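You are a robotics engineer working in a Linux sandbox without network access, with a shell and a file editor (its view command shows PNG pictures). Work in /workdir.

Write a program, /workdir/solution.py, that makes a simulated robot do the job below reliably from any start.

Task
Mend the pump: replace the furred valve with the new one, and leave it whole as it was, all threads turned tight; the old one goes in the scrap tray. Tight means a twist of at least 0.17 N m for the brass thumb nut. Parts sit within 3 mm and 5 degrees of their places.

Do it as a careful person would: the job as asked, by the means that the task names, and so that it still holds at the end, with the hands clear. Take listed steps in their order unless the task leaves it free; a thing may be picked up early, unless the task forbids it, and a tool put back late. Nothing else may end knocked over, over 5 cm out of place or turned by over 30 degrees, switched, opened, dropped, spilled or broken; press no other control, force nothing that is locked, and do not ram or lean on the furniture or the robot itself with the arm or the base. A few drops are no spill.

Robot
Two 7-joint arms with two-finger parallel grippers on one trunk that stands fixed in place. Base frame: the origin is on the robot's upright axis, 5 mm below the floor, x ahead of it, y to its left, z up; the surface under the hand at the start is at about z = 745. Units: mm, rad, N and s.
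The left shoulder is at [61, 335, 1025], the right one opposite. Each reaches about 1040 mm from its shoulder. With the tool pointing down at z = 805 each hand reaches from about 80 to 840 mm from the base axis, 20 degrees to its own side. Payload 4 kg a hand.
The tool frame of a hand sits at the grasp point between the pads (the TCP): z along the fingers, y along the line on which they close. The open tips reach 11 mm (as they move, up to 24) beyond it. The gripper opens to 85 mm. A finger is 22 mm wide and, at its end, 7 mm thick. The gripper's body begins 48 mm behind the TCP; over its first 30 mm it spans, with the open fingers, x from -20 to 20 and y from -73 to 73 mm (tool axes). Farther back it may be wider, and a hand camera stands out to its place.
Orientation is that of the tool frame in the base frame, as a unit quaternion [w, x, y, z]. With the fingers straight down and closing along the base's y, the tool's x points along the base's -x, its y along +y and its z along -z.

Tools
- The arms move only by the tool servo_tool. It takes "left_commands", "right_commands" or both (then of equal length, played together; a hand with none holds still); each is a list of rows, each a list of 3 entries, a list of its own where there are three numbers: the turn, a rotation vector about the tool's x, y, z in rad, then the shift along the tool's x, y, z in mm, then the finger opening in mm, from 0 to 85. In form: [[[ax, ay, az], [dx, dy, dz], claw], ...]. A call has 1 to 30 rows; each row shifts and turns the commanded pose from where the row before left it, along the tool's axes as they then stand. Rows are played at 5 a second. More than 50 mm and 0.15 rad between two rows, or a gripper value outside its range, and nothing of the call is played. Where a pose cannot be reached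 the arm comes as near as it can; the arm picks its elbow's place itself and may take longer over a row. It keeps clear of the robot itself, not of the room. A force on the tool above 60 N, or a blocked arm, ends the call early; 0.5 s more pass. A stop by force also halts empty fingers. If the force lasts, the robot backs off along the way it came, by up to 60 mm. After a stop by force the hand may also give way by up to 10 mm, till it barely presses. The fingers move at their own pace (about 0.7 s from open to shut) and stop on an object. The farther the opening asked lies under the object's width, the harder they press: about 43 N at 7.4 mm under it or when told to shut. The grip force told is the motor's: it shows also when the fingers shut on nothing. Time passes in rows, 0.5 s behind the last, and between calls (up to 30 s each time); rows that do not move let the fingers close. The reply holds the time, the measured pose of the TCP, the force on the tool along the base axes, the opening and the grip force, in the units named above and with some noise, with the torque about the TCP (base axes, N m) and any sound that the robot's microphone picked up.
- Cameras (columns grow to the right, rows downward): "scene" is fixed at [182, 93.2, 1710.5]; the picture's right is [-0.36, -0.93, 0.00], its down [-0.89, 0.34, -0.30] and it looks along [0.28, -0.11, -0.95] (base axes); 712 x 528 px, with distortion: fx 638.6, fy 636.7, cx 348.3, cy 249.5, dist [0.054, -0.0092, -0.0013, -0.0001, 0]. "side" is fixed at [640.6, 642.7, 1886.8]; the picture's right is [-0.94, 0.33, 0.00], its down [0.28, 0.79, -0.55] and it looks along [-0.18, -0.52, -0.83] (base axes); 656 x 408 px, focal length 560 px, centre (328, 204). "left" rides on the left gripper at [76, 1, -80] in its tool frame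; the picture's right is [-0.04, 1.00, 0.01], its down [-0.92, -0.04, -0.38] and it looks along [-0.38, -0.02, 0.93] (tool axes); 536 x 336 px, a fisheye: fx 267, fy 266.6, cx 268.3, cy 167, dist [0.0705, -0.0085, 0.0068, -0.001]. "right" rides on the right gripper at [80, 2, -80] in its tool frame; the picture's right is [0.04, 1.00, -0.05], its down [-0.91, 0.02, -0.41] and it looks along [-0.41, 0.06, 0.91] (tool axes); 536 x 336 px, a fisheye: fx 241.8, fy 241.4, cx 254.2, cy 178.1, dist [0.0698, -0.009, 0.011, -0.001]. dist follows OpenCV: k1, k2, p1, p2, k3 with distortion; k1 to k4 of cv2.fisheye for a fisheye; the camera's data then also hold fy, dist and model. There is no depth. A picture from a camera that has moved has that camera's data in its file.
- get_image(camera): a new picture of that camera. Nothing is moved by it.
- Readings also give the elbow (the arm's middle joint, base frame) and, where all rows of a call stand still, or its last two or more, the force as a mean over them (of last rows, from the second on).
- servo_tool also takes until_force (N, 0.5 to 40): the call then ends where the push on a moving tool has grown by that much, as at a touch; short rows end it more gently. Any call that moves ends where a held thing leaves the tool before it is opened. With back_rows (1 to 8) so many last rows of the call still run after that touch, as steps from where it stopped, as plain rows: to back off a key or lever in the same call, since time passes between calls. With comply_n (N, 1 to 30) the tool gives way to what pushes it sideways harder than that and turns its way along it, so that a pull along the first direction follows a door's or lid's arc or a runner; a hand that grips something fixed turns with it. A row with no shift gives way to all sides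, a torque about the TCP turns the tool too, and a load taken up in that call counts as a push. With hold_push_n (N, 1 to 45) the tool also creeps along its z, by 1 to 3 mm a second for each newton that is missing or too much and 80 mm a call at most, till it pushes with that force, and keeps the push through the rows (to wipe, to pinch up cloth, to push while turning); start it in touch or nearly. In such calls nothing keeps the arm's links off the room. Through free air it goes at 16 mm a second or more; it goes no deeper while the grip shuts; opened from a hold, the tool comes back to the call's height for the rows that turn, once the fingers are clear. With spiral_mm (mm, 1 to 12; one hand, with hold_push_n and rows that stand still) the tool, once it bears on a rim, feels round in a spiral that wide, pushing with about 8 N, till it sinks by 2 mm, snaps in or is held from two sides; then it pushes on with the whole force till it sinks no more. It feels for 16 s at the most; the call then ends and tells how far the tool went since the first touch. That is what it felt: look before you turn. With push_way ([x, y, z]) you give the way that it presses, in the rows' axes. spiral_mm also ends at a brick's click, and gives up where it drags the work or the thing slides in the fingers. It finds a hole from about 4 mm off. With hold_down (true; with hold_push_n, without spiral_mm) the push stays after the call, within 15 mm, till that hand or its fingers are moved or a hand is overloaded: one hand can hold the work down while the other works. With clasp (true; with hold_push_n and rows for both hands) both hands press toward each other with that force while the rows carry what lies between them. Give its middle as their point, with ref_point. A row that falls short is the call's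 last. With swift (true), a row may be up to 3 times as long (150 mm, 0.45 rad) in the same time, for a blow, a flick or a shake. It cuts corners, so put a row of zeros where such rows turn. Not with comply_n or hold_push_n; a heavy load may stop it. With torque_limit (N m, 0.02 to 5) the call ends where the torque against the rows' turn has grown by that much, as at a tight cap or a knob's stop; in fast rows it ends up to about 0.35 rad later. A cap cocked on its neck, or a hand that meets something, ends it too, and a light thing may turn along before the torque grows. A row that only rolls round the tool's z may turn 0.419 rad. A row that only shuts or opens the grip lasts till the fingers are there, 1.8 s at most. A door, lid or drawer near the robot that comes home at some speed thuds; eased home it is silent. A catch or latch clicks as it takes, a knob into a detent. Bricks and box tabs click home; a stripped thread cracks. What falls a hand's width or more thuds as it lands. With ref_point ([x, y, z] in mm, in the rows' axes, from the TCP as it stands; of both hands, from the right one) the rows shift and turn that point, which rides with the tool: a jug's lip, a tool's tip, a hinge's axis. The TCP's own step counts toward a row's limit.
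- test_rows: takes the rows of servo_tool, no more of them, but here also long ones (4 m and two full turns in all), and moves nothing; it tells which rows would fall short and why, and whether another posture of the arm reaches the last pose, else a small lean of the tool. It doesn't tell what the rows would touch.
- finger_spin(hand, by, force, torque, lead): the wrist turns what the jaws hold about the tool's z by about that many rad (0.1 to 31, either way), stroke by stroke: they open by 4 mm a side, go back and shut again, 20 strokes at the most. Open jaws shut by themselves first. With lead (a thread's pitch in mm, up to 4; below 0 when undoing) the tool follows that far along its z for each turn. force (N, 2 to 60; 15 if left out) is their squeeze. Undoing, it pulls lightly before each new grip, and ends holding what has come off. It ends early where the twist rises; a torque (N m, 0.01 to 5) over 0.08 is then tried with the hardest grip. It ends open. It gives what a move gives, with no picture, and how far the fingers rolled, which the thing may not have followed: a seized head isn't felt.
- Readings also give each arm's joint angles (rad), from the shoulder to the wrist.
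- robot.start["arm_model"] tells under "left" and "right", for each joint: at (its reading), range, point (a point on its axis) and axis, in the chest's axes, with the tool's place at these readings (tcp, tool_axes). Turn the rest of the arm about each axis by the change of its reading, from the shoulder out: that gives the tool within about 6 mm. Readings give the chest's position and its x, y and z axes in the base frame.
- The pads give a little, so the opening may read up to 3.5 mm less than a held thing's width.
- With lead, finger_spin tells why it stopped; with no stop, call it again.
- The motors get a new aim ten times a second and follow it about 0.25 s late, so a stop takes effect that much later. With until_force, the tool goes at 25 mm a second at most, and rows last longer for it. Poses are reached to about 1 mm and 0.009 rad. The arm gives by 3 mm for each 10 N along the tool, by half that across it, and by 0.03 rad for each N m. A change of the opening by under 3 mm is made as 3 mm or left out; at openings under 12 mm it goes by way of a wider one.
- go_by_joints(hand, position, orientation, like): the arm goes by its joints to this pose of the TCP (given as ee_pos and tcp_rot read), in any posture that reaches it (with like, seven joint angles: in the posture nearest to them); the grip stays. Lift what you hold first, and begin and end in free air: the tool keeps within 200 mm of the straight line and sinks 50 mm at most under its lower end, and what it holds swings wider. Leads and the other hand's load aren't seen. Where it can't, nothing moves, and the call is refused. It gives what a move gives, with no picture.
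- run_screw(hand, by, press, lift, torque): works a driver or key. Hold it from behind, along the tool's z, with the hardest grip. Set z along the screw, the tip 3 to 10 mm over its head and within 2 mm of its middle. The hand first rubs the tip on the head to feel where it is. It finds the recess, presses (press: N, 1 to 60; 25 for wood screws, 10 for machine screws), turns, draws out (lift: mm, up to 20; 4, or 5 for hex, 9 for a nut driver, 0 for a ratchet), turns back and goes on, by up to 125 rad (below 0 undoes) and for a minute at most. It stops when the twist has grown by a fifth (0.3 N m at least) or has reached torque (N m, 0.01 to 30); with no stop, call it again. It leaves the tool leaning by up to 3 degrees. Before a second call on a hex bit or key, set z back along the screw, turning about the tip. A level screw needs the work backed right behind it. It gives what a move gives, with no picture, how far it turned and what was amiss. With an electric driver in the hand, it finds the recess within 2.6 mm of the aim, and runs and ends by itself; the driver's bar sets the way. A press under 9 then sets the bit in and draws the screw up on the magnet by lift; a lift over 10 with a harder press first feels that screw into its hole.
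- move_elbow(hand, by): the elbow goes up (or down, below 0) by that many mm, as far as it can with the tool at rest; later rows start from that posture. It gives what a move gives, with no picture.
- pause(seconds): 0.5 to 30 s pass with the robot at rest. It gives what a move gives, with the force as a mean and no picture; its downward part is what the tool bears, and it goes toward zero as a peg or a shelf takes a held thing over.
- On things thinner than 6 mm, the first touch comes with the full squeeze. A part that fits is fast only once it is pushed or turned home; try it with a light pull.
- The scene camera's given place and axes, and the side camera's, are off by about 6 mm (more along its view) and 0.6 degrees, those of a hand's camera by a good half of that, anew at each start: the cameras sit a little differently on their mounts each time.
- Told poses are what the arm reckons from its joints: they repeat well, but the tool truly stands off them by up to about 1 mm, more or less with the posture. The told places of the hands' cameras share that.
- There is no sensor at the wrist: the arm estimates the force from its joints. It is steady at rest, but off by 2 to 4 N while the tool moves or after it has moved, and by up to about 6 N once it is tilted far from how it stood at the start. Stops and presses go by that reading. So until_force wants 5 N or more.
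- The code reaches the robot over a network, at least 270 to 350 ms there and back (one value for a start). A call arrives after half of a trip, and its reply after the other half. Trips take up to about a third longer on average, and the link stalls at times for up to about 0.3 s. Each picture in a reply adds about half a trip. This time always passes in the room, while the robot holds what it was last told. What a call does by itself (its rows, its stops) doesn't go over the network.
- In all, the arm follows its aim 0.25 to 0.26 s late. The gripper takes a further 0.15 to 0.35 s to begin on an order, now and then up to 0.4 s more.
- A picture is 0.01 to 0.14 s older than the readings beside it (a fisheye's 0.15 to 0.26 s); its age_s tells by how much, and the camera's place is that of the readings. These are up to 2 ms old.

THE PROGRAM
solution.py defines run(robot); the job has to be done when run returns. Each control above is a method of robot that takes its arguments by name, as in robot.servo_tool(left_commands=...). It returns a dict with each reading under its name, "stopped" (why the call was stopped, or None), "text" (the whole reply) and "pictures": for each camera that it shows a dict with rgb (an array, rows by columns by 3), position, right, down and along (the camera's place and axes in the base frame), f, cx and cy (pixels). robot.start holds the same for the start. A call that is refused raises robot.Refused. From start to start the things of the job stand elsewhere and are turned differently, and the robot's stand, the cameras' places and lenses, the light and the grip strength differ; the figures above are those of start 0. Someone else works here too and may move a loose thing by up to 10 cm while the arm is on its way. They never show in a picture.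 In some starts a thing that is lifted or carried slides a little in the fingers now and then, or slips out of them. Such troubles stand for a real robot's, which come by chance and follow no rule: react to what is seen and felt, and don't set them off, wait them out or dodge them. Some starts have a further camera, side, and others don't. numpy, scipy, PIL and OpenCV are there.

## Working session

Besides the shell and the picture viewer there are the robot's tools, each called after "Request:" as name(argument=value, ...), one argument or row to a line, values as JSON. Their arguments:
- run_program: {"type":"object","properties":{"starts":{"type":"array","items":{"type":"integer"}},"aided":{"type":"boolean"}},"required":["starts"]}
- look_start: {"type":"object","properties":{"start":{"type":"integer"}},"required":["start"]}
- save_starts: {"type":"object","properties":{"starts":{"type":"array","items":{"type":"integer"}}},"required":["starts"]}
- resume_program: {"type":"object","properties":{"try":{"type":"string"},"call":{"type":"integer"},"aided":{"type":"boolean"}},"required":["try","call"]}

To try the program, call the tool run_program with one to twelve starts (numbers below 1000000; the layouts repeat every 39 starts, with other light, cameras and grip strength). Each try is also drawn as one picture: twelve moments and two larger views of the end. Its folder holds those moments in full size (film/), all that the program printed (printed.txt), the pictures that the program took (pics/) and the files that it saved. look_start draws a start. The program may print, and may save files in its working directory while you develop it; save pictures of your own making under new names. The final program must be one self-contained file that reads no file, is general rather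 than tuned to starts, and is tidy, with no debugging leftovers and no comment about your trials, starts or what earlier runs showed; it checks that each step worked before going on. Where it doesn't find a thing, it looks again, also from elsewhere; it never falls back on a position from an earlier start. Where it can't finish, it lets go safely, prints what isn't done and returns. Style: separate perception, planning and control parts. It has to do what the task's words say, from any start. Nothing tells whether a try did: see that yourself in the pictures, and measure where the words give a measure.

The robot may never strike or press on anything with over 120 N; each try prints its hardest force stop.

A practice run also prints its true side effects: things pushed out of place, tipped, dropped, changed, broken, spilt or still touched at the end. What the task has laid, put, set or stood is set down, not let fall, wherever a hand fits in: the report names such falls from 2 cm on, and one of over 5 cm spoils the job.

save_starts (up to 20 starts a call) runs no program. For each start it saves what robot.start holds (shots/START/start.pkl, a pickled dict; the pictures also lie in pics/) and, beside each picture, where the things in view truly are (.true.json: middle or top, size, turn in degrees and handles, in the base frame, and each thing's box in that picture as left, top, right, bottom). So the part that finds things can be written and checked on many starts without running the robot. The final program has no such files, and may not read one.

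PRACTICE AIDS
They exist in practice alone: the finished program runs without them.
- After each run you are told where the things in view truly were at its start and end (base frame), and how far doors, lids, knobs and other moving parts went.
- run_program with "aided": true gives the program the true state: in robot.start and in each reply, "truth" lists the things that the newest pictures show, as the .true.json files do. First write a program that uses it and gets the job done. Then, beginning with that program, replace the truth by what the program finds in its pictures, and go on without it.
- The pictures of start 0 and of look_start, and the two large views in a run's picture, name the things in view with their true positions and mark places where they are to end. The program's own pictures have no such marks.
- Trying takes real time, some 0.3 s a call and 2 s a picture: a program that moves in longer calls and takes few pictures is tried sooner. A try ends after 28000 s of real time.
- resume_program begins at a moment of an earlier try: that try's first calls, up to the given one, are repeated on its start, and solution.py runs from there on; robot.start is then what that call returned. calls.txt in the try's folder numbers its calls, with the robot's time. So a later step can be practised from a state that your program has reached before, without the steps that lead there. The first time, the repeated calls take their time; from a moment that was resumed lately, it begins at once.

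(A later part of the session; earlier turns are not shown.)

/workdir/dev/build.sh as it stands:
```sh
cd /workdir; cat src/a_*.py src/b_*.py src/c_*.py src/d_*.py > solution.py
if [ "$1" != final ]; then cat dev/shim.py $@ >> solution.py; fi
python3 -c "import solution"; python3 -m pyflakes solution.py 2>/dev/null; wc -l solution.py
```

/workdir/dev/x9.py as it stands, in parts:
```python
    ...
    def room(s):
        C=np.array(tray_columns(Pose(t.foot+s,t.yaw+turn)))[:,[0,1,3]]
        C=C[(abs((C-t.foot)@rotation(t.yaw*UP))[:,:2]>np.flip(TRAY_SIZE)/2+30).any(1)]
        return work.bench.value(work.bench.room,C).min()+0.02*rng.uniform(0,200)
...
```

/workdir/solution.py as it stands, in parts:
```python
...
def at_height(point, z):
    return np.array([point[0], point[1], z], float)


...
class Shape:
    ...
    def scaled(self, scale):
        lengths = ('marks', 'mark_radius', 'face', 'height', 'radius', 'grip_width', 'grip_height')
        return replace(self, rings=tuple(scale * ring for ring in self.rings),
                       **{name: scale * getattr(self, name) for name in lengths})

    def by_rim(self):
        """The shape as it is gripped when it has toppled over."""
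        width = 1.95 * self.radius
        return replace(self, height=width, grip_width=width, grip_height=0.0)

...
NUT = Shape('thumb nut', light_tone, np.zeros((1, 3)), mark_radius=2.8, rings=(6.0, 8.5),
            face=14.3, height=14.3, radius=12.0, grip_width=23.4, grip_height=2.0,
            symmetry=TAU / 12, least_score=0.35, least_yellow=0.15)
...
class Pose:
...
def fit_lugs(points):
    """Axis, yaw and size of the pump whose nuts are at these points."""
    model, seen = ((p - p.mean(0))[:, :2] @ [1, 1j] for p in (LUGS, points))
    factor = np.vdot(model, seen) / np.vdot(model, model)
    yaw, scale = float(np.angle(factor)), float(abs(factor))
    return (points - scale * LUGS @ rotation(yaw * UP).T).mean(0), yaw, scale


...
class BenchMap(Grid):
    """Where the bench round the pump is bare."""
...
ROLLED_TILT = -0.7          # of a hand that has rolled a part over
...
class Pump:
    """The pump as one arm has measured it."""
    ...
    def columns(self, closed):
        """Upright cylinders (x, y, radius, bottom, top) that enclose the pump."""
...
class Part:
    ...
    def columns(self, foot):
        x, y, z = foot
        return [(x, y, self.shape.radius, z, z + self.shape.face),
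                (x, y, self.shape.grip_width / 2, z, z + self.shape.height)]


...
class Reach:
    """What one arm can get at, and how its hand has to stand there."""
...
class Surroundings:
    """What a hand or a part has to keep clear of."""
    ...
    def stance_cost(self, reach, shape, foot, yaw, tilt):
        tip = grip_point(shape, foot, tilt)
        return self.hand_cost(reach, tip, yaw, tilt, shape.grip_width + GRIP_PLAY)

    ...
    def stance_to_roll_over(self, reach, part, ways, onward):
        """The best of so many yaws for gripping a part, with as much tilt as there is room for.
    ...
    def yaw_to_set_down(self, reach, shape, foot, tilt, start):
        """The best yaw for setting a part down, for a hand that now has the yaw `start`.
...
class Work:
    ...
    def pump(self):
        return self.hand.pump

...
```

Request:
run_program(
  starts=[35116,13,20,10,23,36,34,1],
  aided=true,
)

```text
start 35116: the program ran to its end; ended at 404 s after 174 calls; force stops 0; side effects: none; picture: runs/046_start35116/film.png
truly, at the start (base frame, mm): valve middle [553.0, -67.0, 743.0], turned 74.0 degrees; pump head middle [584.0, 73.0, 848.0], turned -40.0 degrees; brass thumb nut middle [610.0, 104.0, 848.0], turned 85.0 degrees; brass thumb nut middle [529.0, 68.0, 847.0], turned 156.0 degrees; brass thumb nut middle [589.0, 17.0, 847.0], turned -40.0 degrees; pump scrap top [707.0, -32.0, 735.0], turned -31.0 degrees
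truly, at the end (base frame, mm): valve middle [553.0, -67.0, 743.0], turned 74.0 degrees; pump head middle [584.0, 73.0, 848.0], turned -40.0 degrees; brass thumb nut middle [701.0, 125.0, 738.0], turned 172.0 degrees; brass thumb nut middle [529.0, 68.0, 847.0], turned 156.0 degrees; brass thumb nut middle [589.0, 17.0, 847.0], turned -40.0 degrees; pump scrap top [707.0, -32.0, 735.0], turned -31.0 degrees; scrap tray middle [707.0, -32.0, 743.0], turned -31.0 degrees; leaflet middle [844.0, 322.0, 854.0], turned -34.0 degrees; vent dome middle [892.0, -41.0, 752.0], turned 32.0 degrees; spacer tube middle [777.0, -170.0, 781.0], turned -23.0 degrees; spacer tube middle [825.0, -191.0, 781.0], turned -23.0 degrees; spacer holder middle [825.0, -191.0, 745.0], turned -23.0 degrees; spacer tube middle [873.0, -212.0, 781.0], turned -23.0 degrees
 [12 False back0 tilt0.50 c4] rolled [90]  [2 True back0 tilt0.35 c5] rolled [180] spoilt
 [12 False back0 tilt0.50 c17] rolled [90]  [2 True back0 tilt0.35 c5] rolled [0] Setback: the thumb nut lay upside down.
RESULT True [([701.0, 125.0, 738.0], 0)]
real 341 s, clock 403, calls 174

start 13: the program ran to its end; ended at 420 s after 174 calls; force stops 0; side effects: none; picture: runs/046_start13/film.png
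truly, at the start (base frame, mm): valve middle [541.0, 30.0, 752.0], turned -27.0 degrees; pump head middle [665.0, -70.0, 857.0], turned -51.0 degrees; brass thumb nut middle [696.0, -45.0, 856.0], turned -51.0 degrees; brass thumb nut middle [609.0, -65.0, 856.0], turned -51.0 degrees; brass thumb nut middle [658.0, -126.0, 857.0], turned -85.0 degrees; pump scrap top [682.0, 91.0, 744.0], turned 46.0 degrees; scrap tray middle [682.0, 91.0, 752.0], turned 46.0 degrees
truly, at the end (base frame, mm): valve middle [541.0, 30.0, 752.0], turned -27.0 degrees; pump head middle [665.0, -70.0, 857.0], turned -51.0 degrees; brass thumb nut middle [613.0, -198.0, 748.0], turned -96.0 degrees; brass thumb nut middle [609.0, -65.0, 856.0], turned -51.0 degrees; brass thumb nut middle [658.0, -126.0, 857.0], turned -85.0 degrees; pump scrap top [682.0, 91.0, 744.0], turned 46.0 degrees; spacer tube middle [840.0, -396.0, 791.0], turned -47.0 degrees; sealing washer middle [771.0, -432.0, 745.0], turned -5.0 degrees; scrap tray middle [682.0, 91.0, 752.0], turned 46.0 degrees; spacer tube middle [876.0, -435.0, 791.0], turned -47.0 degrees; spacer holder middle [876.0, -435.0, 754.0], turned -47.0 degrees; white plug middle [606.0, 415.0, 747.0], turned -51.0 degrees; sealing washer middle [802.0, -508.0, 745.0], turned -74.0 degrees; vent dome middle [987.0, -301.0, 759.0], turned -11.0 degrees; spacer tube middle [913.0, -473.0, 791.0], turned -47.0 degrees; red plug middle [650.0, 360.0, 747.0], turned -51.0 degrees
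 [12 False back0 tilt0.50 c1] rolled [90]  [2 True back0 tilt0.50 c1] rolled [180] spoilt
 [12 False back0 tilt0.50 c1] rolled [90]  [2 True back0 tilt0.50 c1] rolled [0] Setback: the thumb nut lay upside down.
RESULT True [([613.0, -198.0, 748.0], 0)]
real 340 s, clock 419, calls 174

start 20: the program ran to its end; ended at 502 s after 204 calls; force stops 0; side effects: none; picture: runs/046_start20/film.png
truly, at the start (base frame, mm): valve middle [628.0, 159.0, 746.0], turned 141.0 degrees; pump head middle [673.0, 1.0, 851.0], turned -57.0 degrees; brass thumb nut middle [706.0, 23.0, 850.0], turned -143.0 degrees; brass thumb nut middle [618.0, 11.0, 849.0], turned -57.0 degrees; brass thumb nut middle [661.0, -54.0, 851.0], turned 110.0 degrees; pump scrap top [706.0, -160.0, 738.0], turned 97.0 degrees
truly, at the end (base frame, mm): valve middle [628.0, 159.0, 746.0], turned 141.0 degrees; pump head middle [673.0, 1.0, 851.0], turned -57.0 degrees; brass thumb nut middle [709.0, 133.0, 741.0], turned -82.0 degrees; brass thumb nut middle [618.0, 11.0, 849.0], turned -57.0 degrees; brass thumb nut middle [661.0, -54.0, 851.0], turned 110.0 degrees; pump scrap top [706.0, -160.0, 738.0], turned 97.0 degrees; leaflet middle [979.0, 144.0, 871.0], turned -59.0 degrees; scrap tray middle [706.0, -160.0, 746.0], turned 97.0 degrees; red plug middle [697.0, 430.0, 740.0], turned -57.0 degrees
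 [12 False back0 tilt0.50 c14] rolled [90]  [2 True back0 tilt0.20 c56] rolled [] spoilt
 [12 False back0 tilt0.35 c6] rolled [180] Setback: the thumb nut lay upside down.
 [12 False back0 tilt0.35 c4] rolled [90]  [2 True back0 tilt0.20 c11] rolled [0] Setback: the thumb nut lay upside down.
RESULT True [([709.0, 133.0, 741.0], 0)]
real 417 s, clock 501, calls 204

start 10: the program ran to its end; ended at 421 s after 176 calls; force stops 0; side effects: none; picture: runs/046_start10/film.png
truly, at the start (base frame, mm): valve middle [469.0, 77.0, 743.0], turned -162.0 degrees; pump head middle [545.0, -78.0, 848.0], turned -76.0 degrees; brass thumb nut middle [584.0, -68.0, 847.0], turned -76.0 degrees; brass thumb nut middle [497.0, -50.0, 847.0], turned -76.0 degrees; brass thumb nut middle [515.0, -125.0, 847.0], turned -76.0 degrees; pump scrap top [681.0, -105.0, 735.0], turned 34.0 degrees; spacer tube middle [587.0, -414.0, 782.0], turned -105.0 degrees; spacer tube middle [574.0, -465.0, 782.0], turned -105.0 degrees; spacer tube middle [560.0, -515.0, 782.0], turned -105.0 degrees; sealing washer middle [505.0, -469.0, 735.0], turned -72.0 degrees; spacer holder middle [574.0, -465.0, 745.0], turned -105.0 degrees; sealing washer middle [488.0, -521.0, 735.0], turned -77.0 degrees; vent dome middle [751.0, -394.0, 751.0], turned -24.0 degrees; scrap tray middle [681.0, -105.0, 743.0], turned 34.0 degrees
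truly, at the end (base frame, mm): valve middle [469.0, 77.0, 743.0], turned -162.0 degrees; pump head middle [545.0, -78.0, 848.0], turned -76.0 degrees; brass thumb nut middle [641.0, 4.0, 739.0], turned 161.0 degrees; brass thumb nut middle [497.0, -50.0, 847.0], turned -76.0 degrees; brass thumb nut middle [515.0, -125.0, 847.0], turned -76.0 degrees; pump scrap top [681.0, -105.0, 735.0], turned 34.0 degrees; scrap tray middle [681.0, -105.0, 743.0], turned 34.0 degrees; leaflet middle [899.0, -54.0, 863.0], turned -74.0 degrees; red plug middle [711.0, 319.0, 738.0], turned -76.0 degrees; white plug middle [694.0, 387.0, 738.0], turned -76.0 degrees; spacer tube middle [587.0, -414.0, 782.0], turned -105.0 degrees; vent dome middle [751.0, -394.0, 751.0], turned -24.0 degrees
 [12 False back0 tilt0.50 c6] rolled [90]  [2 True back0 tilt0.35 c5] rolled [] spoilt
 [12 False back0 tilt0.35 c4] rolled [90]  [2 True back0 tilt0.35 c4] rolled [0] Setback: the thumb nut lay upside down.
RESULT True [([641.0, 4.0, 739.0], 0)]
real 381 s, clock 420, calls 176

start 23: the program ran to its end; ended at 462 s after 188 calls; force stops 0; side effects: none; picture: runs/046_start23/film.png
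truly, at the start (base frame, mm): valve middle [389.0, -12.0, 755.0], turned -95.0 degrees; pump head middle [506.0, -22.0, 858.0], turned -57.0 degrees; brass thumb nut middle [539.0, 0.0, 856.0], turned -57.0 degrees; brass thumb nut middle [452.0, -11.0, 856.0], turned -57.0 degrees; brass thumb nut middle [494.0, -75.0, 858.0], turned -15.0 degrees; pump scrap top [594.0, 97.0, 747.0], turned -92.0 degrees; scrap tray middle [594.0, 97.0, 755.0], turned -92.0 degrees; spacer tube middle [638.0, -335.0, 788.0], turned -35.0 degrees
truly, at the end (base frame, mm): valve middle [389.0, -12.0, 755.0], turned -95.0 degrees; pump head middle [506.0, -22.0, 858.0], turned -57.0 degrees; brass thumb nut middle [638.0, -56.0, 750.0], turned 86.0 degrees; brass thumb nut middle [452.0, -11.0, 856.0], turned -57.0 degrees; brass thumb nut middle [494.0, -75.0, 858.0], turned -15.0 degrees; pump scrap top [594.0, 97.0, 747.0], turned -92.0 degrees; scrap tray middle [594.0, 97.0, 755.0], turned -92.0 degrees; vent dome middle [731.0, -233.0, 763.0], turned 10.0 degrees; leaflet middle [831.0, 141.0, 882.0], turned -57.0 degrees; spacer tube middle [638.0, -335.0, 788.0], turned -35.0 degrees; white plug middle [494.0, 467.0, 749.0], turned -57.0 degrees; spacer tube middle [676.0, -362.0, 788.0], turned -35.0 degrees; spacer holder middle [676.0, -362.0, 755.0], turned -35.0 degrees; spacer tube middle [714.0, -388.0, 788.0], turned -35.0 degrees; red plug middle [533.0, 408.0, 749.0], turned -57.0 degrees; sealing washer middle [600.0, -409.0, 747.0], turned -24.0 degrees
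 [12 False back0 tilt0.50 c5] rolled [90]  [2 True back0 tilt0.35 c20] rolled [180] spoilt
 [12 False back0 tilt0.50 c10] rolled [90]  [2 True back0 tilt0.50 c23] rolled [0] Setback: the thumb nut lay upside down.
RESULT True [([638.0, -56.0, 750.0], 0)]
real 412 s, clock 461, calls 188

start 36: the program ran to its end; ended at 443 s after 180 calls; force stops 0; side effects: none; picture: runs/046_start36/film.png
truly, at the start (base frame, mm): valve middle [560.0, 128.0, 751.0], turned -127.0 degrees; pump head middle [665.0, -8.0, 854.0], turned -97.0 degrees; brass thumb nut middle [704.0, -13.0, 854.0], turned -159.0 degrees; brass thumb nut middle [630.0, 35.0, 854.0], turned -51.0 degrees; brass thumb nut middle [621.0, -41.0, 853.0], turned -97.0 degrees; pump scrap top [584.0, -113.0, 743.0], turned -144.0 degrees; spacer tube middle [553.0, -263.0, 787.0], turned -112.0 degrees; spacer tube middle [535.0, -309.0, 787.0], turned -112.0 degrees; spacer tube middle [516.0, -354.0, 787.0], turned -112.0 degrees; spacer holder middle [535.0, -309.0, 752.0], turned -112.0 degrees; sealing washer middle [465.0, -326.0, 744.0], turned -96.0 degrees; sealing washer middle [454.0, -430.0, 744.0], turned -123.0 degrees; scrap tray middle [584.0, -113.0, 751.0], turned -144.0 degrees; vent dome middle [701.0, -311.0, 760.0], turned -110.0 degrees; sealing washer middle [509.0, -506.0, 744.0], turned -136.0 degrees; thumb nut middle [465.0, -571.0, 747.0], turned -136.0 degrees
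truly, at the end (base frame, mm): valve middle [560.0, 128.0, 751.0], turned -127.0 degrees; pump head middle [665.0, -8.0, 854.0], turned -97.0 degrees; brass thumb nut middle [525.0, 18.0, 747.0], turned -163.0 degrees; brass thumb nut middle [630.0, 35.0, 854.0], turned -51.0 degrees; brass thumb nut middle [621.0, -41.0, 853.0], turned -97.0 degrees; pump scrap top [584.0, -113.0, 743.0], turned -144.0 degrees; scrap tray middle [584.0, -113.0, 751.0], turned -144.0 degrees; spacer tube middle [553.0, -263.0, 787.0], turned -112.0 degrees; spacer tube middle [535.0, -309.0, 787.0], turned -112.0 degrees; spacer holder middle [535.0, -309.0, 752.0], turned -112.0 degrees; sealing washer middle [465.0, -326.0, 744.0], turned -96.0 degrees; spacer tube middle [516.0, -354.0, 787.0], turned -112.0 degrees; vent dome middle [701.0, -311.0, 760.0], turned -110.0 degrees
 [12 False back0 tilt0.50 c31] rolled [90]  [2 True back0 tilt0.35 c15] rolled [180] spoilt
 [12 False back0 tilt0.50 c28] rolled [90]  [2 True back0 tilt0.35 c15] rolled [0] Setback: the thumb nut lay upside down.
RESULT True [([525.0, 18.0, 747.0], 0)]
real 370 s, clock 442, calls 180

start 34: the program ran to its end; ended at 395 s after 165 calls; force stops 0; side effects: none; picture: runs/046_start34/film.png
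truly, at the start (base frame, mm): valve middle [383.0, 11.0, 744.0], turned 170.0 degrees; pump head middle [460.0, -144.0, 844.0], turned -99.0 degrees; brass thumb nut middle [498.0, -150.0, 844.0], turned -8.0 degrees; brass thumb nut middle [428.0, -101.0, 843.0], turned -99.0 degrees; brass thumb nut middle [417.0, -174.0, 844.0], turned 173.0 degrees; pump scrap top [585.0, -120.0, 736.0], turned -109.0 degrees; spacer tube middle [400.0, -446.0, 778.0], turned -127.0 degrees; vent dome middle [529.0, -478.0, 751.0], turned -100.0 degrees; spacer tube middle [372.0, -484.0, 778.0], turned -127.0 degrees; spacer tube middle [344.0, -522.0, 778.0], turned -127.0 degrees; spacer holder middle [372.0, -484.0, 745.0], turned -127.0 degrees; leaflet middle [765.0, -181.0, 859.0], turned -96.0 degrees; sealing washer middle [278.0, -469.0, 737.0], turned -55.0 degrees; scrap tray middle [585.0, -120.0, 745.0], turned -109.0 degrees; sealing washer middle [305.0, -589.0, 737.0], turned -79.0 degrees
truly, at the end (base frame, mm): valve middle [383.0, 11.0, 744.0], turned 170.0 degrees; pump head middle [460.0, -144.0, 844.0], turned -99.0 degrees; brass thumb nut middle [560.0, -224.0, 739.0], turned -98.0 degrees; brass thumb nut middle [428.0, -101.0, 843.0], turned -99.0 degrees; brass thumb nut middle [417.0, -174.0, 844.0], turned 173.0 degrees; pump scrap top [589.0, -109.0, 736.0], turned -105.0 degrees; scrap tray middle [589.0, -109.0, 745.0], turned -105.0 degrees; leaflet middle [765.0, -181.0, 859.0], turned -96.0 degrees; spacer tube middle [400.0, -446.0, 778.0], turned -127.0 degrees; vent dome middle [529.0, -478.0, 751.0], turned -100.0 degrees; spacer tube middle [372.0, -484.0, 778.0], turned -127.0 degrees; spacer holder middle [372.0, -484.0,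 745.0], turned -127.0 degrees; spacer tube middle [344.0, -522.0, 778.0], turned -127.0 degrees; sealing washer middle [278.0, -469.0, 737.0], turned -55.0 degrees
 [12 False back0 tilt0.50 c11] rolled [90]  [2 True back0 tilt0.50 c2]Setback: the thumb nut slipped out of the fingers.
 [12 False back0 tilt0.50 c227] rolled [90]  [2 True back0 tilt0.50 c4] rolled [0] spoilt
RESULT True [([560.0, -224.0, 739.0], 0)]
real 334 s, clock 395, calls 165

start 1: the program ran to its end; ended at 431 s after 176 calls; force stops 0; side effects: none; picture: runs/046_start1/film.png
truly, at the start (base frame, mm): valve middle [573.0, 77.0, 752.0], turned 8.0 degrees; pump head middle [425.0, 36.0, 855.0], turned -87.0 degrees; brass thumb nut middle [464.0, 38.0, 854.0], turned 125.0 degrees; brass thumb nut middle [383.0, 72.0, 854.0], turned 112.0 degrees; brass thumb nut middle [388.0, -5.0, 855.0], turned 177.0 degrees; pump scrap top [396.0, -80.0, 744.0], turned 81.0 degrees; spacer tube middle [361.0, -228.0, 791.0], turned -88.0 degrees; spacer tube middle [363.0, -282.0, 791.0], turned -88.0 degrees; scrap tray middle [396.0, -80.0, 752.0], turned 81.0 degrees; spacer tube middle [365.0, -335.0, 791.0], turned -88.0 degrees; spacer holder middle [363.0, -282.0, 754.0], turned -88.0 degrees; vent dome middle [557.0, -267.0, 760.0], turned -103.0 degrees; sealing washer middle [288.0, -326.0, 744.0], turned -45.0 degrees
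truly, at the end (base frame, mm): valve middle [573.0, 77.0, 752.0], turned 8.0 degrees; pump head middle [425.0, 36.0, 855.0], turned -87.0 degrees; brass thumb nut middle [486.0, 157.0, 747.0], turned 65.0 degrees; brass thumb nut middle [383.0, 72.0, 854.0], turned 112.0 degrees; brass thumb nut middle [388.0, -5.0, 855.0], turned 177.0 degrees; pump scrap top [396.0, -80.0, 744.0], turned 81.0 degrees; scrap tray middle [396.0, -80.0, 752.0], turned 81.0 degrees; vent base middle [523.0, -588.0, 788.0], turned -66.0 degrees; thumb nut middle [338.0, -488.0, 747.0], turned -139.0 degrees; leaflet middle [779.0, 1.0, 878.0], turned -85.0 degrees; red plug middle [661.0, 395.0, 746.0], turned -87.0 degrees; fly screen middle [550.0, -779.0, 779.0], turned -64.0 degrees; sealing washer middle [331.0, -427.0, 744.0], turned -35.0 degrees; spacer tube middle [365.0, -335.0, 791.0], turned -88.0 degrees; fan wheel middle [438.0, -786.0, 750.0], turned -87.0 degrees; sealing washer middle [275.0, -451.0, 744.0], turned -28.0 degrees
 [12 False back0 tilt0.50 c17] rolled [90]  [2 True back0 tilt0.50 c12] rolled [] spoilt
 [12 False back0 tilt0.50 c13] rolled [90]  [2 True back0 tilt0.50 c46] rolled [0] Setback: the thumb nut lay upside down.
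RESULT True [([486.0, 157.0, 747.0], 0)]
real 363 s, clock 430, calls 176
```

```bash
cd /workdir; sh dev/build.sh final; awk 'length>100' solution.py; python - <<'E'
from solution import *
studs=np.array([[616,98,855],[535,76,855],[596,25,855.]]); studs=np.array([[610,104,847],[529,68,847],[589,17,847.]])
axis,yaw,scale=fit_lugs(studs); pump=Pump(at_height(axis,731),yaw,scale,studs)
b=BenchMap(pump.foot); b.room[:]=100
S=Surroundings(b,pump.columns(True)); R=Reach('left'); nut=NUT.scaled(scale); foot=np.array([436,88,731.])
lump=Part(nut.by_rim(),Pose(foot,3.284))
print('old stance cost',S.stance_cost(R,lump.shape,foot,3.284,.35))
y,t=S.stance_to_roll_over(R,lump,2,True); print('now',y,t,S.stance_cost(R,lump.shape,foot,y,t))
y=S.yaw_to_set_down(R,nut,foot,ROLLED_TILT,3.284); print('set down at',y)
y,t=S.stance_to_roll_over(R,Part(nut.by_rim(),Pose(foot,y)),2,True); print('then',y,t,S.stance_cost(R,lump.shape,foot,y,t))
E
```

```text
1924 solution.py
old stance cost 774.590234079179
now 0.1424073464102067 0.5 2.427310337475655
set down at 4.50573047639603
then 4.50573047639603 0.5 1.9360127925101684
```

Request:
run_program(
  starts=[39016,39027,39002,39004,39006,39008,39011,39014,39015,39017,39019,39021],
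)

```text
start 39016: the program ran to its end; ended at 1126 s after 400 calls; force stops 0; side effects: none; picture: runs/047_start39016/film.png
truly, at the start (base frame, mm): valve middle [553.0, -67.0, 743.0], turned 74.0 degrees; pump head middle [584.0, 73.0, 848.0], turned -40.0 degrees; brass thumb nut middle [610.0, 104.0, 848.0], turned 85.0 degrees; brass thumb nut middle [529.0, 68.0, 847.0], turned 156.0 degrees; brass thumb nut middle [589.0, 17.0, 847.0], turned -40.0 degrees; pump scrap top [707.0, -32.0, 735.0], turned -31.0 degrees
truly, at the end (base frame, mm): valve middle [578.0, 66.0, 831.0], turned 80.0 degrees; pump head middle [585.0, 74.0, 848.0], turned -40.0 degrees; brass thumb nut middle [610.0, 104.0, 847.0], turned 67.0 degrees; brass thumb nut middle [529.0, 68.0, 847.0], turned 73.0 degrees; brass thumb nut middle [589.0, 17.0, 847.0], turned -179.0 degrees; furred valve middle [708.0, -30.0, 747.0], turned -40.0 degrees; pump scrap top [707.0, -32.0, 735.0], turned -31.0 degrees; white plug middle [431.0, 537.0, 737.0], turned -40.0 degrees; red plug middle [485.0, 492.0, 737.0], turned -40.0 degrees
Setback: the thumb nut slipped out of the fingers.
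Setback: the thumb nut slipped out of the fingers.
The pump is mended.

start 39027: the program ran to its end; ended at 1039 s after 355 calls; force stops 0; side effects: none; picture: runs/047_start39027/film.png
truly, at the start (base frame, mm): valve middle [430.0, 111.0, 751.0], turned 162.0 degrees; pump head middle [494.0, -54.0, 852.0], turned -76.0 degrees; brass thumb nut middle [531.0, -44.0, 850.0], turned -76.0 degrees; brass thumb nut middle [447.0, -27.0, 852.0], turned -179.0 degrees; brass thumb nut middle [466.0, -99.0, 851.0], turned -61.0 degrees; pump scrap top [610.0, -57.0, 743.0], turned 178.0 degrees; spacer tube middle [504.0, -306.0, 788.0], turned -74.0 degrees; spacer tube middle [518.0, -354.0, 788.0], turned -74.0 degrees; spacer tube middle [532.0, -402.0, 788.0], turned -74.0 degrees; spacer holder middle [518.0, -354.0, 752.0], turned -74.0 degrees; sealing washer middle [457.0, -412.0, 744.0], turned -121.0 degrees; scrap tray middle [610.0, -57.0, 751.0], turned 178.0 degrees
truly, at the end (base frame, mm): valve middle [485.0, -56.0, 836.0], turned 164.0 degrees; pump head middle [494.0, -54.0, 852.0], turned -76.0 degrees; brass thumb nut middle [531.0, -44.0, 850.0], turned 116.0 degrees; brass thumb nut middle [447.0, -27.0, 850.0], turned -126.0 degrees; brass thumb nut middle [466.0, -99.0, 850.0], turned -126.0 degrees; furred valve middle [611.0, -56.0, 755.0], turned -76.0 degrees; pump scrap top [610.0, -57.0, 743.0], turned 178.0 degrees; thumb nut middle [464.0, -604.0, 747.0], turned -58.0 degrees; sealing washer middle [430.0, -519.0, 744.0], turned -63.0 degrees; sealing washer middle [499.0, -550.0, 744.0], turned -103.0 degrees; spacer tube middle [532.0, -402.0, 788.0], turned -74.0 degrees; sealing washer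 middle [457.0, -412.0, 744.0], turned -121.0 degrees; spacer tube middle [518.0, -354.0, 788.0], turned -74.0 degrees; vent base middle [642.0, -580.0, 788.0], turned -28.0 degrees; spacer tube middle [504.0, -306.0, 788.0], turned -74.0 degrees; spacer holder middle [518.0, -354.0, 752.0], turned -74.0 degrees
The pump is mended.

start 39002: the program ran to its end; ended at 1149 s after 398 calls; force stops 0; side effects: none; picture: runs/047_start39002/film.png
truly, at the start (base frame, mm): valve middle [469.0, 100.0, 759.0], turned -46.0 degrees; pump head middle [504.0, -45.0, 860.0], turned -104.0 degrees; brass thumb nut middle [542.0, -55.0, 860.0], turned -61.0 degrees; brass thumb nut middle [476.0, 1.0, 861.0], turned -121.0 degrees; brass thumb nut middle [458.0, -73.0, 860.0], turned -52.0 degrees; pump scrap top [619.0, -118.0, 751.0], turned -69.0 degrees; spacer tube middle [390.0, -316.0, 797.0], turned -119.0 degrees; spacer tube middle [365.0, -361.0, 797.0], turned -119.0 degrees; spacer tube middle [340.0, -406.0, 797.0], turned -119.0 degrees; spacer holder middle [365.0, -361.0, 761.0], turned -119.0 degrees; scrap tray middle [619.0, -118.0, 759.0], turned -69.0 degrees; vent dome middle [527.0, -411.0, 766.0], turned -127.0 degrees; sealing washer middle [241.0, -365.0, 751.0], turned -87.0 degrees; sealing washer middle [263.0, -422.0, 751.0], turned -105.0 degrees
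truly, at the end (base frame, mm): valve middle [496.0, -43.0, 844.0], turned -45.0 degrees; pump head middle [504.0, -45.0, 860.0], turned -104.0 degrees; brass thumb nut middle [542.0, -55.0, 859.0], turned -69.0 degrees; brass thumb nut middle [476.0, 1.0, 859.0], turned 44.0 degrees; brass thumb nut middle [458.0, -73.0, 859.0], turned -75.0 degrees; furred valve middle [619.0, -117.0, 763.0], turned -104.0 degrees; pump scrap top [619.0, -118.0, 751.0], turned -69.0 degrees; vent base middle [375.0, -651.0, 796.0], turned -158.0 degrees; spacer tube middle [340.0, -406.0, 797.0], turned -119.0 degrees; spacer tube middle [365.0, -361.0, 797.0], turned -119.0 degrees; vent dome middle [527.0, -411.0, 766.0], turned -127.0 degrees; leaflet middle [695.0, -698.0, 877.0], turned -115.0 degrees; spacer tube middle [390.0, -316.0, 797.0], turned -119.0 degrees; spacer holder middle [365.0, -361.0, 761.0], turned -119.0 degrees; sealing washer middle [263.0, -422.0, 751.0], turned -105.0 degrees; fly screen middle [393.0, -844.0, 782.0], turned -142.0 degrees
Setback: the fingers missed the new valve.
The pump is mended.

start 39004: the program ran to its end; ended at 1149 s after 379 calls; force stops 0; side effects: none; picture: runs/047_start39004/film.png
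truly, at the start (base frame, mm): valve middle [445.0, 138.0, 748.0], turned -22.0 degrees; pump head middle [504.0, -4.0, 851.0], turned -52.0 degrees; brass thumb nut middle [535.0, 20.0, 851.0], turned 6.0 degrees; brass thumb nut middle [450.0, 2.0, 851.0], turned 56.0 degrees; brass thumb nut middle [497.0, -58.0, 851.0], turned -87.0 degrees; pump scrap top [589.0, -115.0, 741.0], turned -40.0 degrees; scrap tray middle [589.0, -115.0, 749.0], turned -40.0 degrees; spacer tube middle [629.0, -346.0, 789.0], turned -18.0 degrees
truly, at the end (base frame, mm): valve middle [498.0, -10.0, 834.0], turned -52.0 degrees; pump head middle [505.0, -4.0, 851.0], turned -52.0 degrees; brass thumb nut middle [535.0, 20.0, 849.0], turned 23.0 degrees; brass thumb nut middle [450.0, 2.0, 849.0], turned 46.0 degrees; brass thumb nut middle [497.0, -58.0, 849.0], turned 41.0 degrees; furred valve middle [590.0, -115.0, 752.0], turned -52.0 degrees; pump scrap top [589.0, -115.0, 741.0], turned -40.0 degrees; white plug middle [453.0, 481.0, 743.0], turned -52.0 degrees; red plug middle [496.0, 426.0, 743.0], turned -52.0 degrees; sealing washer middle [634.0, -463.0, 741.0], turned -31.0 degrees; sealing washer middle [603.0, -408.0, 741.0], turned -22.0 degrees; spacer tube middle [629.0, -346.0, 789.0], turned -18.0 degrees; spacer tube middle [680.0, -362.0, 789.0], turned -18.0 degrees
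The pump is mended.

start 39006: the program ran to its end; ended at 1320 s after 440 calls; force stops 0; side effects: none; picture: runs/047_start39006/film.png
truly, at the start (base frame, mm): valve middle [428.0, 21.0, 750.0], turned -141.0 degrees; pump head middle [495.0, -59.0, 852.0], turned -99.0 degrees; brass thumb nut middle [533.0, -65.0, 851.0], turned -99.0 degrees; brass thumb nut middle [463.0, -15.0, 851.0], turned -99.0 degrees; brass thumb nut middle [451.0, -90.0, 851.0], turned -99.0 degrees; pump scrap top [584.0, -171.0, 743.0], turned 131.0 degrees; spacer tube middle [373.0, -404.0, 786.0], turned -96.0 degrees; spacer tube middle [368.0, -453.0, 786.0], turned -96.0 degrees; spacer tube middle [362.0, -501.0, 786.0], turned -96.0 degrees; vent dome middle [557.0, -429.0, 758.0], turned -55.0 degrees; spacer holder middle [368.0, -453.0, 751.0], turned -96.0 degrees; sealing washer middle [275.0, -352.0, 743.0], turned -125.0 degrees; sealing washer middle [310.0, -435.0, 743.0], turned -57.0 degrees; scrap tray middle [584.0, -171.0, 751.0], turned 131.0 degrees; sealing washer middle [312.0, -549.0, 743.0], turned -70.0 degrees; vent base middle [465.0, -626.0, 787.0], turned -137.0 degrees
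truly, at the end (base frame, mm): valve middle [486.0, -57.0, 836.0], turned -159.0 degrees; pump head middle [495.0, -59.0, 852.0], turned -99.0 degrees; brass thumb nut middle [533.0, -65.0, 851.0], turned 171.0 degrees; brass thumb nut middle [463.0, -15.0, 851.0], turned 138.0 degrees; brass thumb nut middle [451.0, -90.0, 851.0], turned 129.0 degrees; furred valve middle [586.0, -169.0, 754.0], turned -99.0 degrees; pump scrap top [584.0, -171.0, 743.0], turned 131.0 degrees; spacer tube middle [362.0, -501.0, 786.0], turned -96.0 degrees; spacer tube middle [368.0, -453.0, 786.0], turned -96.0 degrees; vent base middle [465.0, -626.0, 787.0], turned -137.0 degrees; spacer tube middle [373.0, -404.0, 786.0], turned -96.0 degrees; thumb nut middle [309.0, -626.0, 746.0], turned -66.0 degrees; sealing washer middle [312.0, -549.0, 743.0], turned -70.0 degrees; spacer holder middle [368.0, -453.0, 751.0], turned -96.0 degrees; vent dome middle [557.0, -429.0, 758.0], turned -55.0 degrees; sealing washer middle [310.0, -435.0, 743.0], turned -57.0 degrees
Setback: the pump head slipped out of the fingers.
Setback: the pump head slipped out of the fingers.
Setback: the thumb nut slipped out of the fingers.
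The pump is mended.

start 39008: the program ran to its end; ended at 1230 s after 412 calls; force stops 0; side effects: none; picture: runs/047_start39008/film.png
truly, at the start (base frame, mm): valve middle [573.0, -28.0, 757.0], turned 67.0 degrees; pump head middle [492.0, -109.0, 854.0], turned -98.0 degrees; brass thumb nut middle [529.0, -114.0, 853.0], turned -98.0 degrees; brass thumb nut middle [460.0, -68.0, 854.0], turned -156.0 degrees; brass thumb nut middle [450.0, -140.0, 853.0], turned -98.0 degrees; pump scrap top [512.0, -243.0, 749.0], turned 92.0 degrees; spacer tube middle [372.0, -443.0, 791.0], turned -70.0 degrees; scrap tray middle [512.0, -243.0, 757.0], turned 92.0 degrees; spacer tube middle [388.0, -488.0, 791.0], turned -70.0 degrees; spacer tube middle [404.0, -532.0, 791.0], turned -70.0 degrees; spacer holder middle [388.0, -488.0, 758.0], turned -70.0 degrees; sealing washer middle [306.0, -443.0, 749.0], turned -106.0 degrees; vent dome middle [567.0, -498.0, 765.0], turned -77.0 degrees; sealing washer middle [274.0, -499.0, 749.0], turned -102.0 degrees
truly, at the end (base frame, mm): valve middle [484.0, -108.0, 839.0], turned 82.0 degrees; pump head middle [492.0, -109.0, 854.0], turned -98.0 degrees; brass thumb nut middle [529.0, -114.0, 853.0], turned 150.0 degrees; brass thumb nut middle [460.0, -68.0, 853.0], turned -148.0 degrees; brass thumb nut middle [450.0, -140.0, 853.0], turned 111.0 degrees; furred valve middle [514.0, -243.0, 760.0], turned -98.0 degrees; pump scrap top [512.0, -243.0, 749.0], turned 92.0 degrees; spacer tube middle [404.0, -532.0, 791.0], turned -70.0 degrees; spacer tube middle [388.0, -488.0, 791.0], turned -70.0 degrees; spacer tube middle [372.0, -443.0, 791.0], turned -70.0 degrees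; vent base middle [468.0, -677.0, 794.0], turned -124.0 degrees; spacer holder middle [388.0, -488.0, 758.0], turned -70.0 degrees; sealing washer middle [311.0, -562.0, 749.0], turned -125.0 degrees; vent dome middle [567.0, -498.0, 765.0], turned -77.0 degrees; thumb nut middle [311.0, -704.0, 753.0], turned -133.0 degrees; sealing washer middle [274.0, -499.0, 749.0], turned -102.0 degrees
The pump is mended.

start 39011: the program ran to its end; ended at 1638 s after 622 calls; force stops 0; side effects: none; picture: runs/047_start39011/film.png
truly, at the start (base frame, mm): valve middle [524.0, -142.0, 761.0], turned 61.0 degrees; pump head middle [412.0, -74.0, 863.0], turned -91.0 degrees; brass thumb nut middle [451.0, -74.0, 863.0], turned -135.0 degrees; brass thumb nut middle [374.0, -35.0, 863.0], turned 156.0 degrees; brass thumb nut middle [372.0, -111.0, 863.0], turned -23.0 degrees; pump scrap top [298.0, -176.0, 753.0], turned 37.0 degrees; spacer tube middle [345.0, -397.0, 798.0], turned -91.0 degrees; scrap tray middle [298.0, -176.0, 761.0], turned 37.0 degrees; spacer tube middle [344.0, -448.0, 798.0], turned -91.0 degrees; spacer tube middle [343.0, -498.0, 798.0], turned -91.0 degrees; spacer holder middle [344.0, -448.0, 762.0], turned -91.0 degrees; vent dome middle [535.0, -426.0, 768.0], turned -48.0 degrees
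truly, at the end (base frame, mm): valve middle [404.0, -74.0, 847.0], turned 89.0 degrees; pump head middle [412.0, -74.0, 863.0], turned -91.0 degrees; brass thumb nut middle [451.0, -74.0, 862.0], turned 63.0 degrees; brass thumb nut middle [374.0, -35.0, 862.0], turned 15.0 degrees; brass thumb nut middle [372.0, -111.0, 862.0], turned -85.0 degrees; furred valve middle [298.0, -175.0, 765.0], turned -71.0 degrees; pump scrap top [298.0, -176.0, 753.0], turned 37.0 degrees; spacer tube middle [343.0, -498.0, 798.0], turned -91.0 degrees; spacer tube middle [344.0, -448.0, 798.0], turned -91.0 degrees; vent base middle [436.0, -683.0, 798.0], turned -132.0 degrees; spacer tube middle [345.0, -397.0, 798.0], turned -91.0 degrees; spacer holder middle [344.0, -448.0, 762.0], turned -91.0 degrees; vent dome middle [535.0, -426.0, 768.0], turned -48.0 degrees; sealing washer middle [277.0, -485.0, 753.0], turned -97.0 degrees; sealing washer middle [245.0, -577.0, 753.0], turned -143.0 degrees; thumb nut middle [239.0, -635.0, 757.0], turned -113.0 degrees
Setback: the thumb nut slipped out of the fingers.
Setback: the thumb nut slipped out of the fingers.
Setback: the thumb nut had toppled over.
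Setback: the pump head slipped out of the fingers.
Setback: the pump head is no longer where it was.
Setback: the thumb nut lay upside down.
Setback: the fingers missed the thumb nut.
The pump is mended.

start 39014: the program ran to its end; ended at 1186 s after 408 calls; force stops 0; side effects: none; picture: runs/047_start39014/film.png
truly, at the start (base frame, mm): valve middle [375.0, 154.0, 754.0], turned 173.0 degrees; pump head middle [483.0, 62.0, 854.0], turned -85.0 degrees; brass thumb nut middle [520.0, 65.0, 852.0], turned -85.0 degrees; brass thumb nut middle [442.0, 95.0, 854.0], turned -177.0 degrees; brass thumb nut middle [448.0, 22.0, 853.0], turned 177.0 degrees; pump scrap top [354.0, 16.0, 746.0], turned 3.0 degrees; spacer tube middle [447.0, -203.0, 792.0], turned -120.0 degrees; spacer tube middle [421.0, -247.0, 792.0], turned -120.0 degrees; spacer tube middle [395.0, -291.0, 792.0], turned -120.0 degrees; spacer holder middle [421.0, -247.0, 756.0], turned -120.0 degrees; scrap tray middle [354.0, 16.0, 754.0], turned 3.0 degrees
truly, at the end (base frame, mm): valve middle [474.0, 60.0, 838.0], turned 154.0 degrees; pump head middle [483.0, 61.0, 854.0], turned -85.0 degrees; brass thumb nut middle [520.0, 65.0, 852.0], turned -95.0 degrees; brass thumb nut middle [442.0, 95.0, 852.0], turned -83.0 degrees; brass thumb nut middle [448.0, 22.0, 852.0], turned 99.0 degrees; furred valve middle [354.0, 15.0, 758.0], turned -96.0 degrees; pump scrap top [354.0, 16.0, 746.0], turned 3.0 degrees; thumb nut middle [370.0, -519.0, 750.0], turned -90.0 degrees; sealing washer middle [400.0, -484.0, 746.0], turned -92.0 degrees; vent base middle [571.0, -526.0, 791.0], turned -128.0 degrees; fly screen middle [614.0, -708.0, 776.0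], turned -35.0 degrees; fan wheel middle [517.0, -760.0, 752.0], turned -85.0 degrees; sealing washer middle [345.0, -374.0, 746.0], turned -124.0 degrees; spacer tube middle [395.0, -291.0, 792.0], turned -120.0 degrees; sealing washer middle [336.0, -328.0, 746.0], turned -92.0 degrees; white plug middle [704.0, 497.0, 749.0], turned -85.0 degrees
Setback: the thumb nut slipped out of the fingers.
The pump is mended.

start 39015: the program ran to its end; ended at 2793 s after 1175 calls; force stops 0; side effects: none; picture: runs/047_start39015/film.png
truly, at the start (base frame, mm): valve middle [467.0, 175.0, 747.0], turned 108.0 degrees; pump head middle [488.0, -2.0, 846.0], turned -93.0 degrees; brass thumb nut middle [526.0, -4.0, 845.0], turned -93.0 degrees; brass thumb nut middle [453.0, 37.0, 845.0], turned -161.0 degrees; brass thumb nut middle [449.0, -36.0, 846.0], turned -98.0 degrees; pump scrap top [380.0, -135.0, 740.0], turned -60.0 degrees; spacer tube middle [402.0, -318.0, 787.0], turned -76.0 degrees; spacer tube middle [414.0, -369.0, 787.0], turned -76.0 degrees; scrap tray middle [380.0, -135.0, 748.0], turned -60.0 degrees; spacer tube middle [427.0, -420.0, 787.0], turned -76.0 degrees; sealing washer middle [327.0, -308.0, 740.0], turned -93.0 degrees; spacer holder middle [414.0, -369.0, 750.0], turned -76.0 degrees; vent dome middle [575.0, -328.0, 756.0], turned -107.0 degrees; sealing washer middle [298.0, -380.0, 740.0], turned -57.0 degrees
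truly, at the end (base frame, mm): valve middle [480.0, -2.0, 830.0], turned 86.0 degrees; pump head middle [489.0, -2.0, 846.0], turned -93.0 degrees; brass thumb nut middle [500.0, -36.0, 751.0], turned -63.0 degrees; brass thumb nut middle [453.0, 37.0, 845.0], turned -30.0 degrees; brass thumb nut middle [458.0, -224.0, 748.0], turned -86.0 degrees; furred valve middle [381.0, -133.0, 751.0], turned -99.0 degrees; pump scrap top [380.0, -135.0, 740.0], turned -60.0 degrees; spacer tube middle [414.0, -369.0, 787.0], turned -76.0 degrees; spacer tube middle [427.0, -420.0, 787.0], turned -76.0 degrees; spacer tube middle [402.0, -318.0, 787.0], turned -76.0 degrees; spacer holder middle [414.0, -369.0, 750.0], turned -76.0 degrees; sealing washer middle [327.0, -308.0, 740.0], turned -93.0 degrees; sealing washer middle [298.0, -380.0, 740.0], turned -57.0 degrees; vent dome middle [575.0, -328.0, 756.0], turned -107.0 degrees; sealing washer middle [291.0, -477.0, 740.0], turned -150.0 degrees; thumb nut middle [334.0, -537.0, 744.0], turned -143.0 degrees
Setback: the thumb nut slipped out of the fingers.
Setback: the thumb nut slipped out of the fingers.
Setback: the thumb nut is not to be seen.
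Setback: the thumb nut is not to be seen.
Setback: the thumb nut is not to be seen.
Setback: the thumb nut is not to be seen.
Setback: the thumb nut is not to be seen.
Setback: the thumb nut is not to be seen.
Setback: the thumb nut is not to be seen.
Setback: the thumb nut is not to be seen.
Setback: the thumb nut is not to be seen.
Setback: the left arm falls short of its aim.
Setback: the left arm falls short of its aim.
Setback: the left arm falls short of its aim.
Setback: the left arm falls short of its aim.
Setback: the left arm falls short of its aim.
Setback: the left arm falls short of its aim.
Setback: the left arm falls short of its aim.
Setback: the left arm falls short of its aim.
Setback: the left arm falls short of its aim.
Setback: the left arm falls short of its aim.
Setback: the left arm falls short of its aim.
Setback: the left arm falls short of its aim.
Setback: the left arm falls short of its aim.
Setback: the left arm falls short of its aim.
Setback: the left arm falls short of its aim.
Setback: the left arm falls short of its aim.
Setback: the left arm falls short of its aim.
Setback: the left arm falls short of its aim.
Setback: the left arm falls short of its aim.
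Setback: the left arm falls short of its aim.
Setback: the left arm falls short of its aim.
Setback: the left arm falls short of its aim.
Setback: the left arm falls short of its aim.
Setback: the left arm falls short of its aim.
Setback: the left arm falls short of its aim.
Setback: the left arm falls short of its aim.
Setback: the left arm falls short of its aim.
Setback: the left arm falls short of its aim.
Setback: the left arm falls short of its aim.
Setback: the left arm falls short of its aim.
Setback: the left arm falls short of its aim.
Setback: the left arm falls short of its aim.
Setback: the left arm falls short of its aim.
Setback: the left arm falls short of its aim.
Setback: the left arm falls short of its aim.
Setback: the left arm falls short of its aim.
Setback: the left arm falls short of its aim.
Setback: the left arm falls short of its aim.
Setback: the left arm falls short of its aim.
Setback: the left arm falls short of its aim.
Not done: screw on thumb nut 1; screw on thumb nut 3; see that the scrap tray is in its place; see that the furred valve is still in the tray; take the hands clear.

start 39017: the program ran to its end; ended at 1177 s after 384 calls; force stops 0; side effects: none; picture: runs/047_start39017/film.png
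truly, at the start (base frame, mm): valve middle [494.0, 126.0, 757.0], turned 166.0 degrees; pump head middle [579.0, 2.0, 857.0], turned -76.0 degrees; brass thumb nut middle [616.0, 11.0, 856.0], turned 178.0 degrees; brass thumb nut middle [534.0, 30.0, 856.0], turned -76.0 degrees; brass thumb nut middle [551.0, -43.0, 856.0], turned -76.0 degrees; pump scrap top [572.0, -159.0, 750.0], turned 146.0 degrees; scrap tray middle [572.0, -159.0, 758.0], turned 146.0 degrees; spacer tube middle [603.0, -304.0, 796.0], turned -76.0 degrees; spacer tube middle [615.0, -354.0, 796.0], turned -76.0 degrees; sealing washer middle [533.0, -338.0, 750.0], turned -55.0 degrees; sealing washer middle [524.0, -390.0, 750.0], turned -77.0 degrees; spacer tube middle [627.0, -405.0, 796.0], turned -76.0 degrees; spacer holder middle [615.0, -354.0, 759.0], turned -76.0 degrees
truly, at the end (base frame, mm): valve middle [571.0, 0.0, 841.0], turned 164.0 degrees; pump head middle [580.0, 2.0, 857.0], turned -76.0 degrees; brass thumb nut middle [616.0, 11.0, 856.0], turned 175.0 degrees; brass thumb nut middle [534.0, 30.0, 856.0], turned -174.0 degrees; brass thumb nut middle [551.0, -43.0, 856.0], turned 167.0 degrees; furred valve middle [574.0, -159.0, 761.0], turned -76.0 degrees; pump scrap top [572.0, -159.0, 750.0], turned 146.0 degrees; sealing washer middle [529.0, -538.0, 750.0], turned -66.0 degrees; thumb nut middle [611.0, -552.0, 753.0], turned -96.0 degrees; spacer tube middle [627.0, -405.0, 796.0], turned -76.0 degrees; sealing washer middle [524.0, -390.0, 750.0], turned -77.0 degrees; spacer tube middle [615.0, -354.0, 796.0], turned -76.0 degrees; sealing washer middle [533.0, -338.0, 750.0], turned -55.0 degrees; spacer tube middle [603.0, -304.0, 796.0],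 turned -76.0 degrees; spacer holder middle [615.0, -354.0, 759.0], turned -76.0 degrees; white plug middle [732.0, 466.0, 752.0], turned -76.0 degrees
The pump is mended.

start 39019: the program ran to its end; ended at 1096 s after 366 calls; force stops 0; side effects: none; picture: runs/047_start39019/film.png
truly, at the start (base frame, mm): valve middle [404.0, -8.0, 749.0], turned -1.0 degrees; pump head middle [468.0, -162.0, 852.0], turned -104.0 degrees; brass thumb nut middle [507.0, -172.0, 851.0], turned -58.0 degrees; brass thumb nut middle [439.0, -116.0, 851.0], turned -138.0 degrees; brass thumb nut middle [421.0, -190.0, 851.0], turned -95.0 degrees; pump scrap top [573.0, -195.0, 741.0], turned -128.0 degrees; spacer tube middle [347.0, -434.0, 787.0], turned -118.0 degrees; spacer tube middle [323.0, -479.0, 787.0], turned -118.0 degrees
truly, at the end (base frame, mm): valve middle [460.0, -160.0, 835.0], turned 16.0 degrees; pump head middle [469.0, -162.0, 852.0], turned -104.0 degrees; brass thumb nut middle [507.0, -172.0, 850.0], turned 123.0 degrees; brass thumb nut middle [439.0, -116.0, 850.0], turned 34.0 degrees; brass thumb nut middle [421.0, -190.0, 850.0], turned 173.0 degrees; furred valve middle [574.0, -196.0, 753.0], turned -134.0 degrees; pump scrap top [573.0, -195.0, 741.0], turned -128.0 degrees; spacer tube middle [299.0, -524.0, 787.0], turned -118.0 degrees; spacer tube middle [323.0, -479.0, 787.0], turned -118.0 degrees; spacer tube middle [347.0, -434.0, 787.0], turned -118.0 degrees; vent dome middle [484.0, -476.0, 758.0], turned -67.0 degrees; vent base middle [416.0, -723.0, 786.0], turned -49.0 degrees; spacer holder middle [323.0, -479.0, 751.0], turned -118.0 degrees; sealing washer middle [246.0, -643.0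, 741.0], turned -60.0 degrees; leaflet middle [637.0, -782.0, 860.0], turned -98.0 degrees; sealing washer middle [203.0, -541.0, 741.0], turned -99.0 degrees
The pump is mended.

start 39021: the program ran to its end; ended at 1261 s after 426 calls; force stops 0; side effects: none; picture: runs/047_start39021/film.png
truly, at the start (base frame, mm): valve middle [316.0, -3.0, 746.0], turned -86.0 degrees; pump head middle [449.0, 99.0, 849.0], turned -79.0 degrees; brass thumb nut middle [488.0, 107.0, 848.0], turned -79.0 degrees; brass thumb nut middle [403.0, 130.0, 848.0], turned -79.0 degrees; brass thumb nut middle [418.0, 54.0, 848.0], turned 120.0 degrees; pump scrap top [322.0, 122.0, 738.0], turned -148.0 degrees; spacer tube middle [404.0, -183.0, 781.0], turned -52.0 degrees; spacer tube middle [434.0, -222.0, 781.0], turned -52.0 degrees; spacer tube middle [464.0, -260.0, 781.0], turned -52.0 degrees; vent dome middle [572.0, -174.0, 753.0], turned -48.0 degrees; scrap tray middle [322.0, 122.0, 746.0], turned -148.0 degrees; spacer holder middle [434.0, -222.0, 746.0], turned -52.0 degrees; red plug middle [637.0, 486.0, 740.0], turned -79.0 degrees; leaflet middle [761.0, 149.0, 865.0], turned -82.0 degrees; sealing washer middle [346.0, -289.0, 738.0], turned -98.0 degrees; white plug middle [624.0, 555.0, 740.0], turned -79.0 degrees
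truly, at the end (base frame, mm): valve middle [440.0, 97.0, 833.0], turned -79.0 degrees; pump head middle [449.0, 99.0, 849.0], turned -79.0 degrees; brass thumb nut middle [488.0, 107.0, 848.0], turned 102.0 degrees; brass thumb nut middle [403.0, 130.0, 848.0], turned 122.0 degrees; brass thumb nut middle [418.0, 54.0, 848.0], turned -9.0 degrees; furred valve middle [323.0, 121.0, 749.0], turned -159.0 degrees; pump scrap top [322.0, 122.0, 738.0], turned -148.0 degrees; thumb nut middle [464.0, -491.0, 741.0], turned -129.0 degrees; sealing washer middle [419.0, -406.0, 738.0], turned -37.0 degrees; fan wheel middle [570.0, -714.0, 744.0], turned -79.0 degrees; white plug middle [624.0, 555.0, 740.0], turned -79.0 degrees; vent base middle [614.0, -448.0, 782.0], turned -55.0 degrees; red plug middle [637.0, 486.0, 740.0], turned -79.0 degrees; sealing washer middle [356.0, -362.0, 738.0], turned -104.0 degrees; spacer tube middle [464.0, -260.0, 781.0], turned -52.0 degrees; fly screen middle [732.0, -652.0, 768.0], turned -59.0 degrees
Setback: the thumb nut slipped out of the fingers.
The pump is mended.
```

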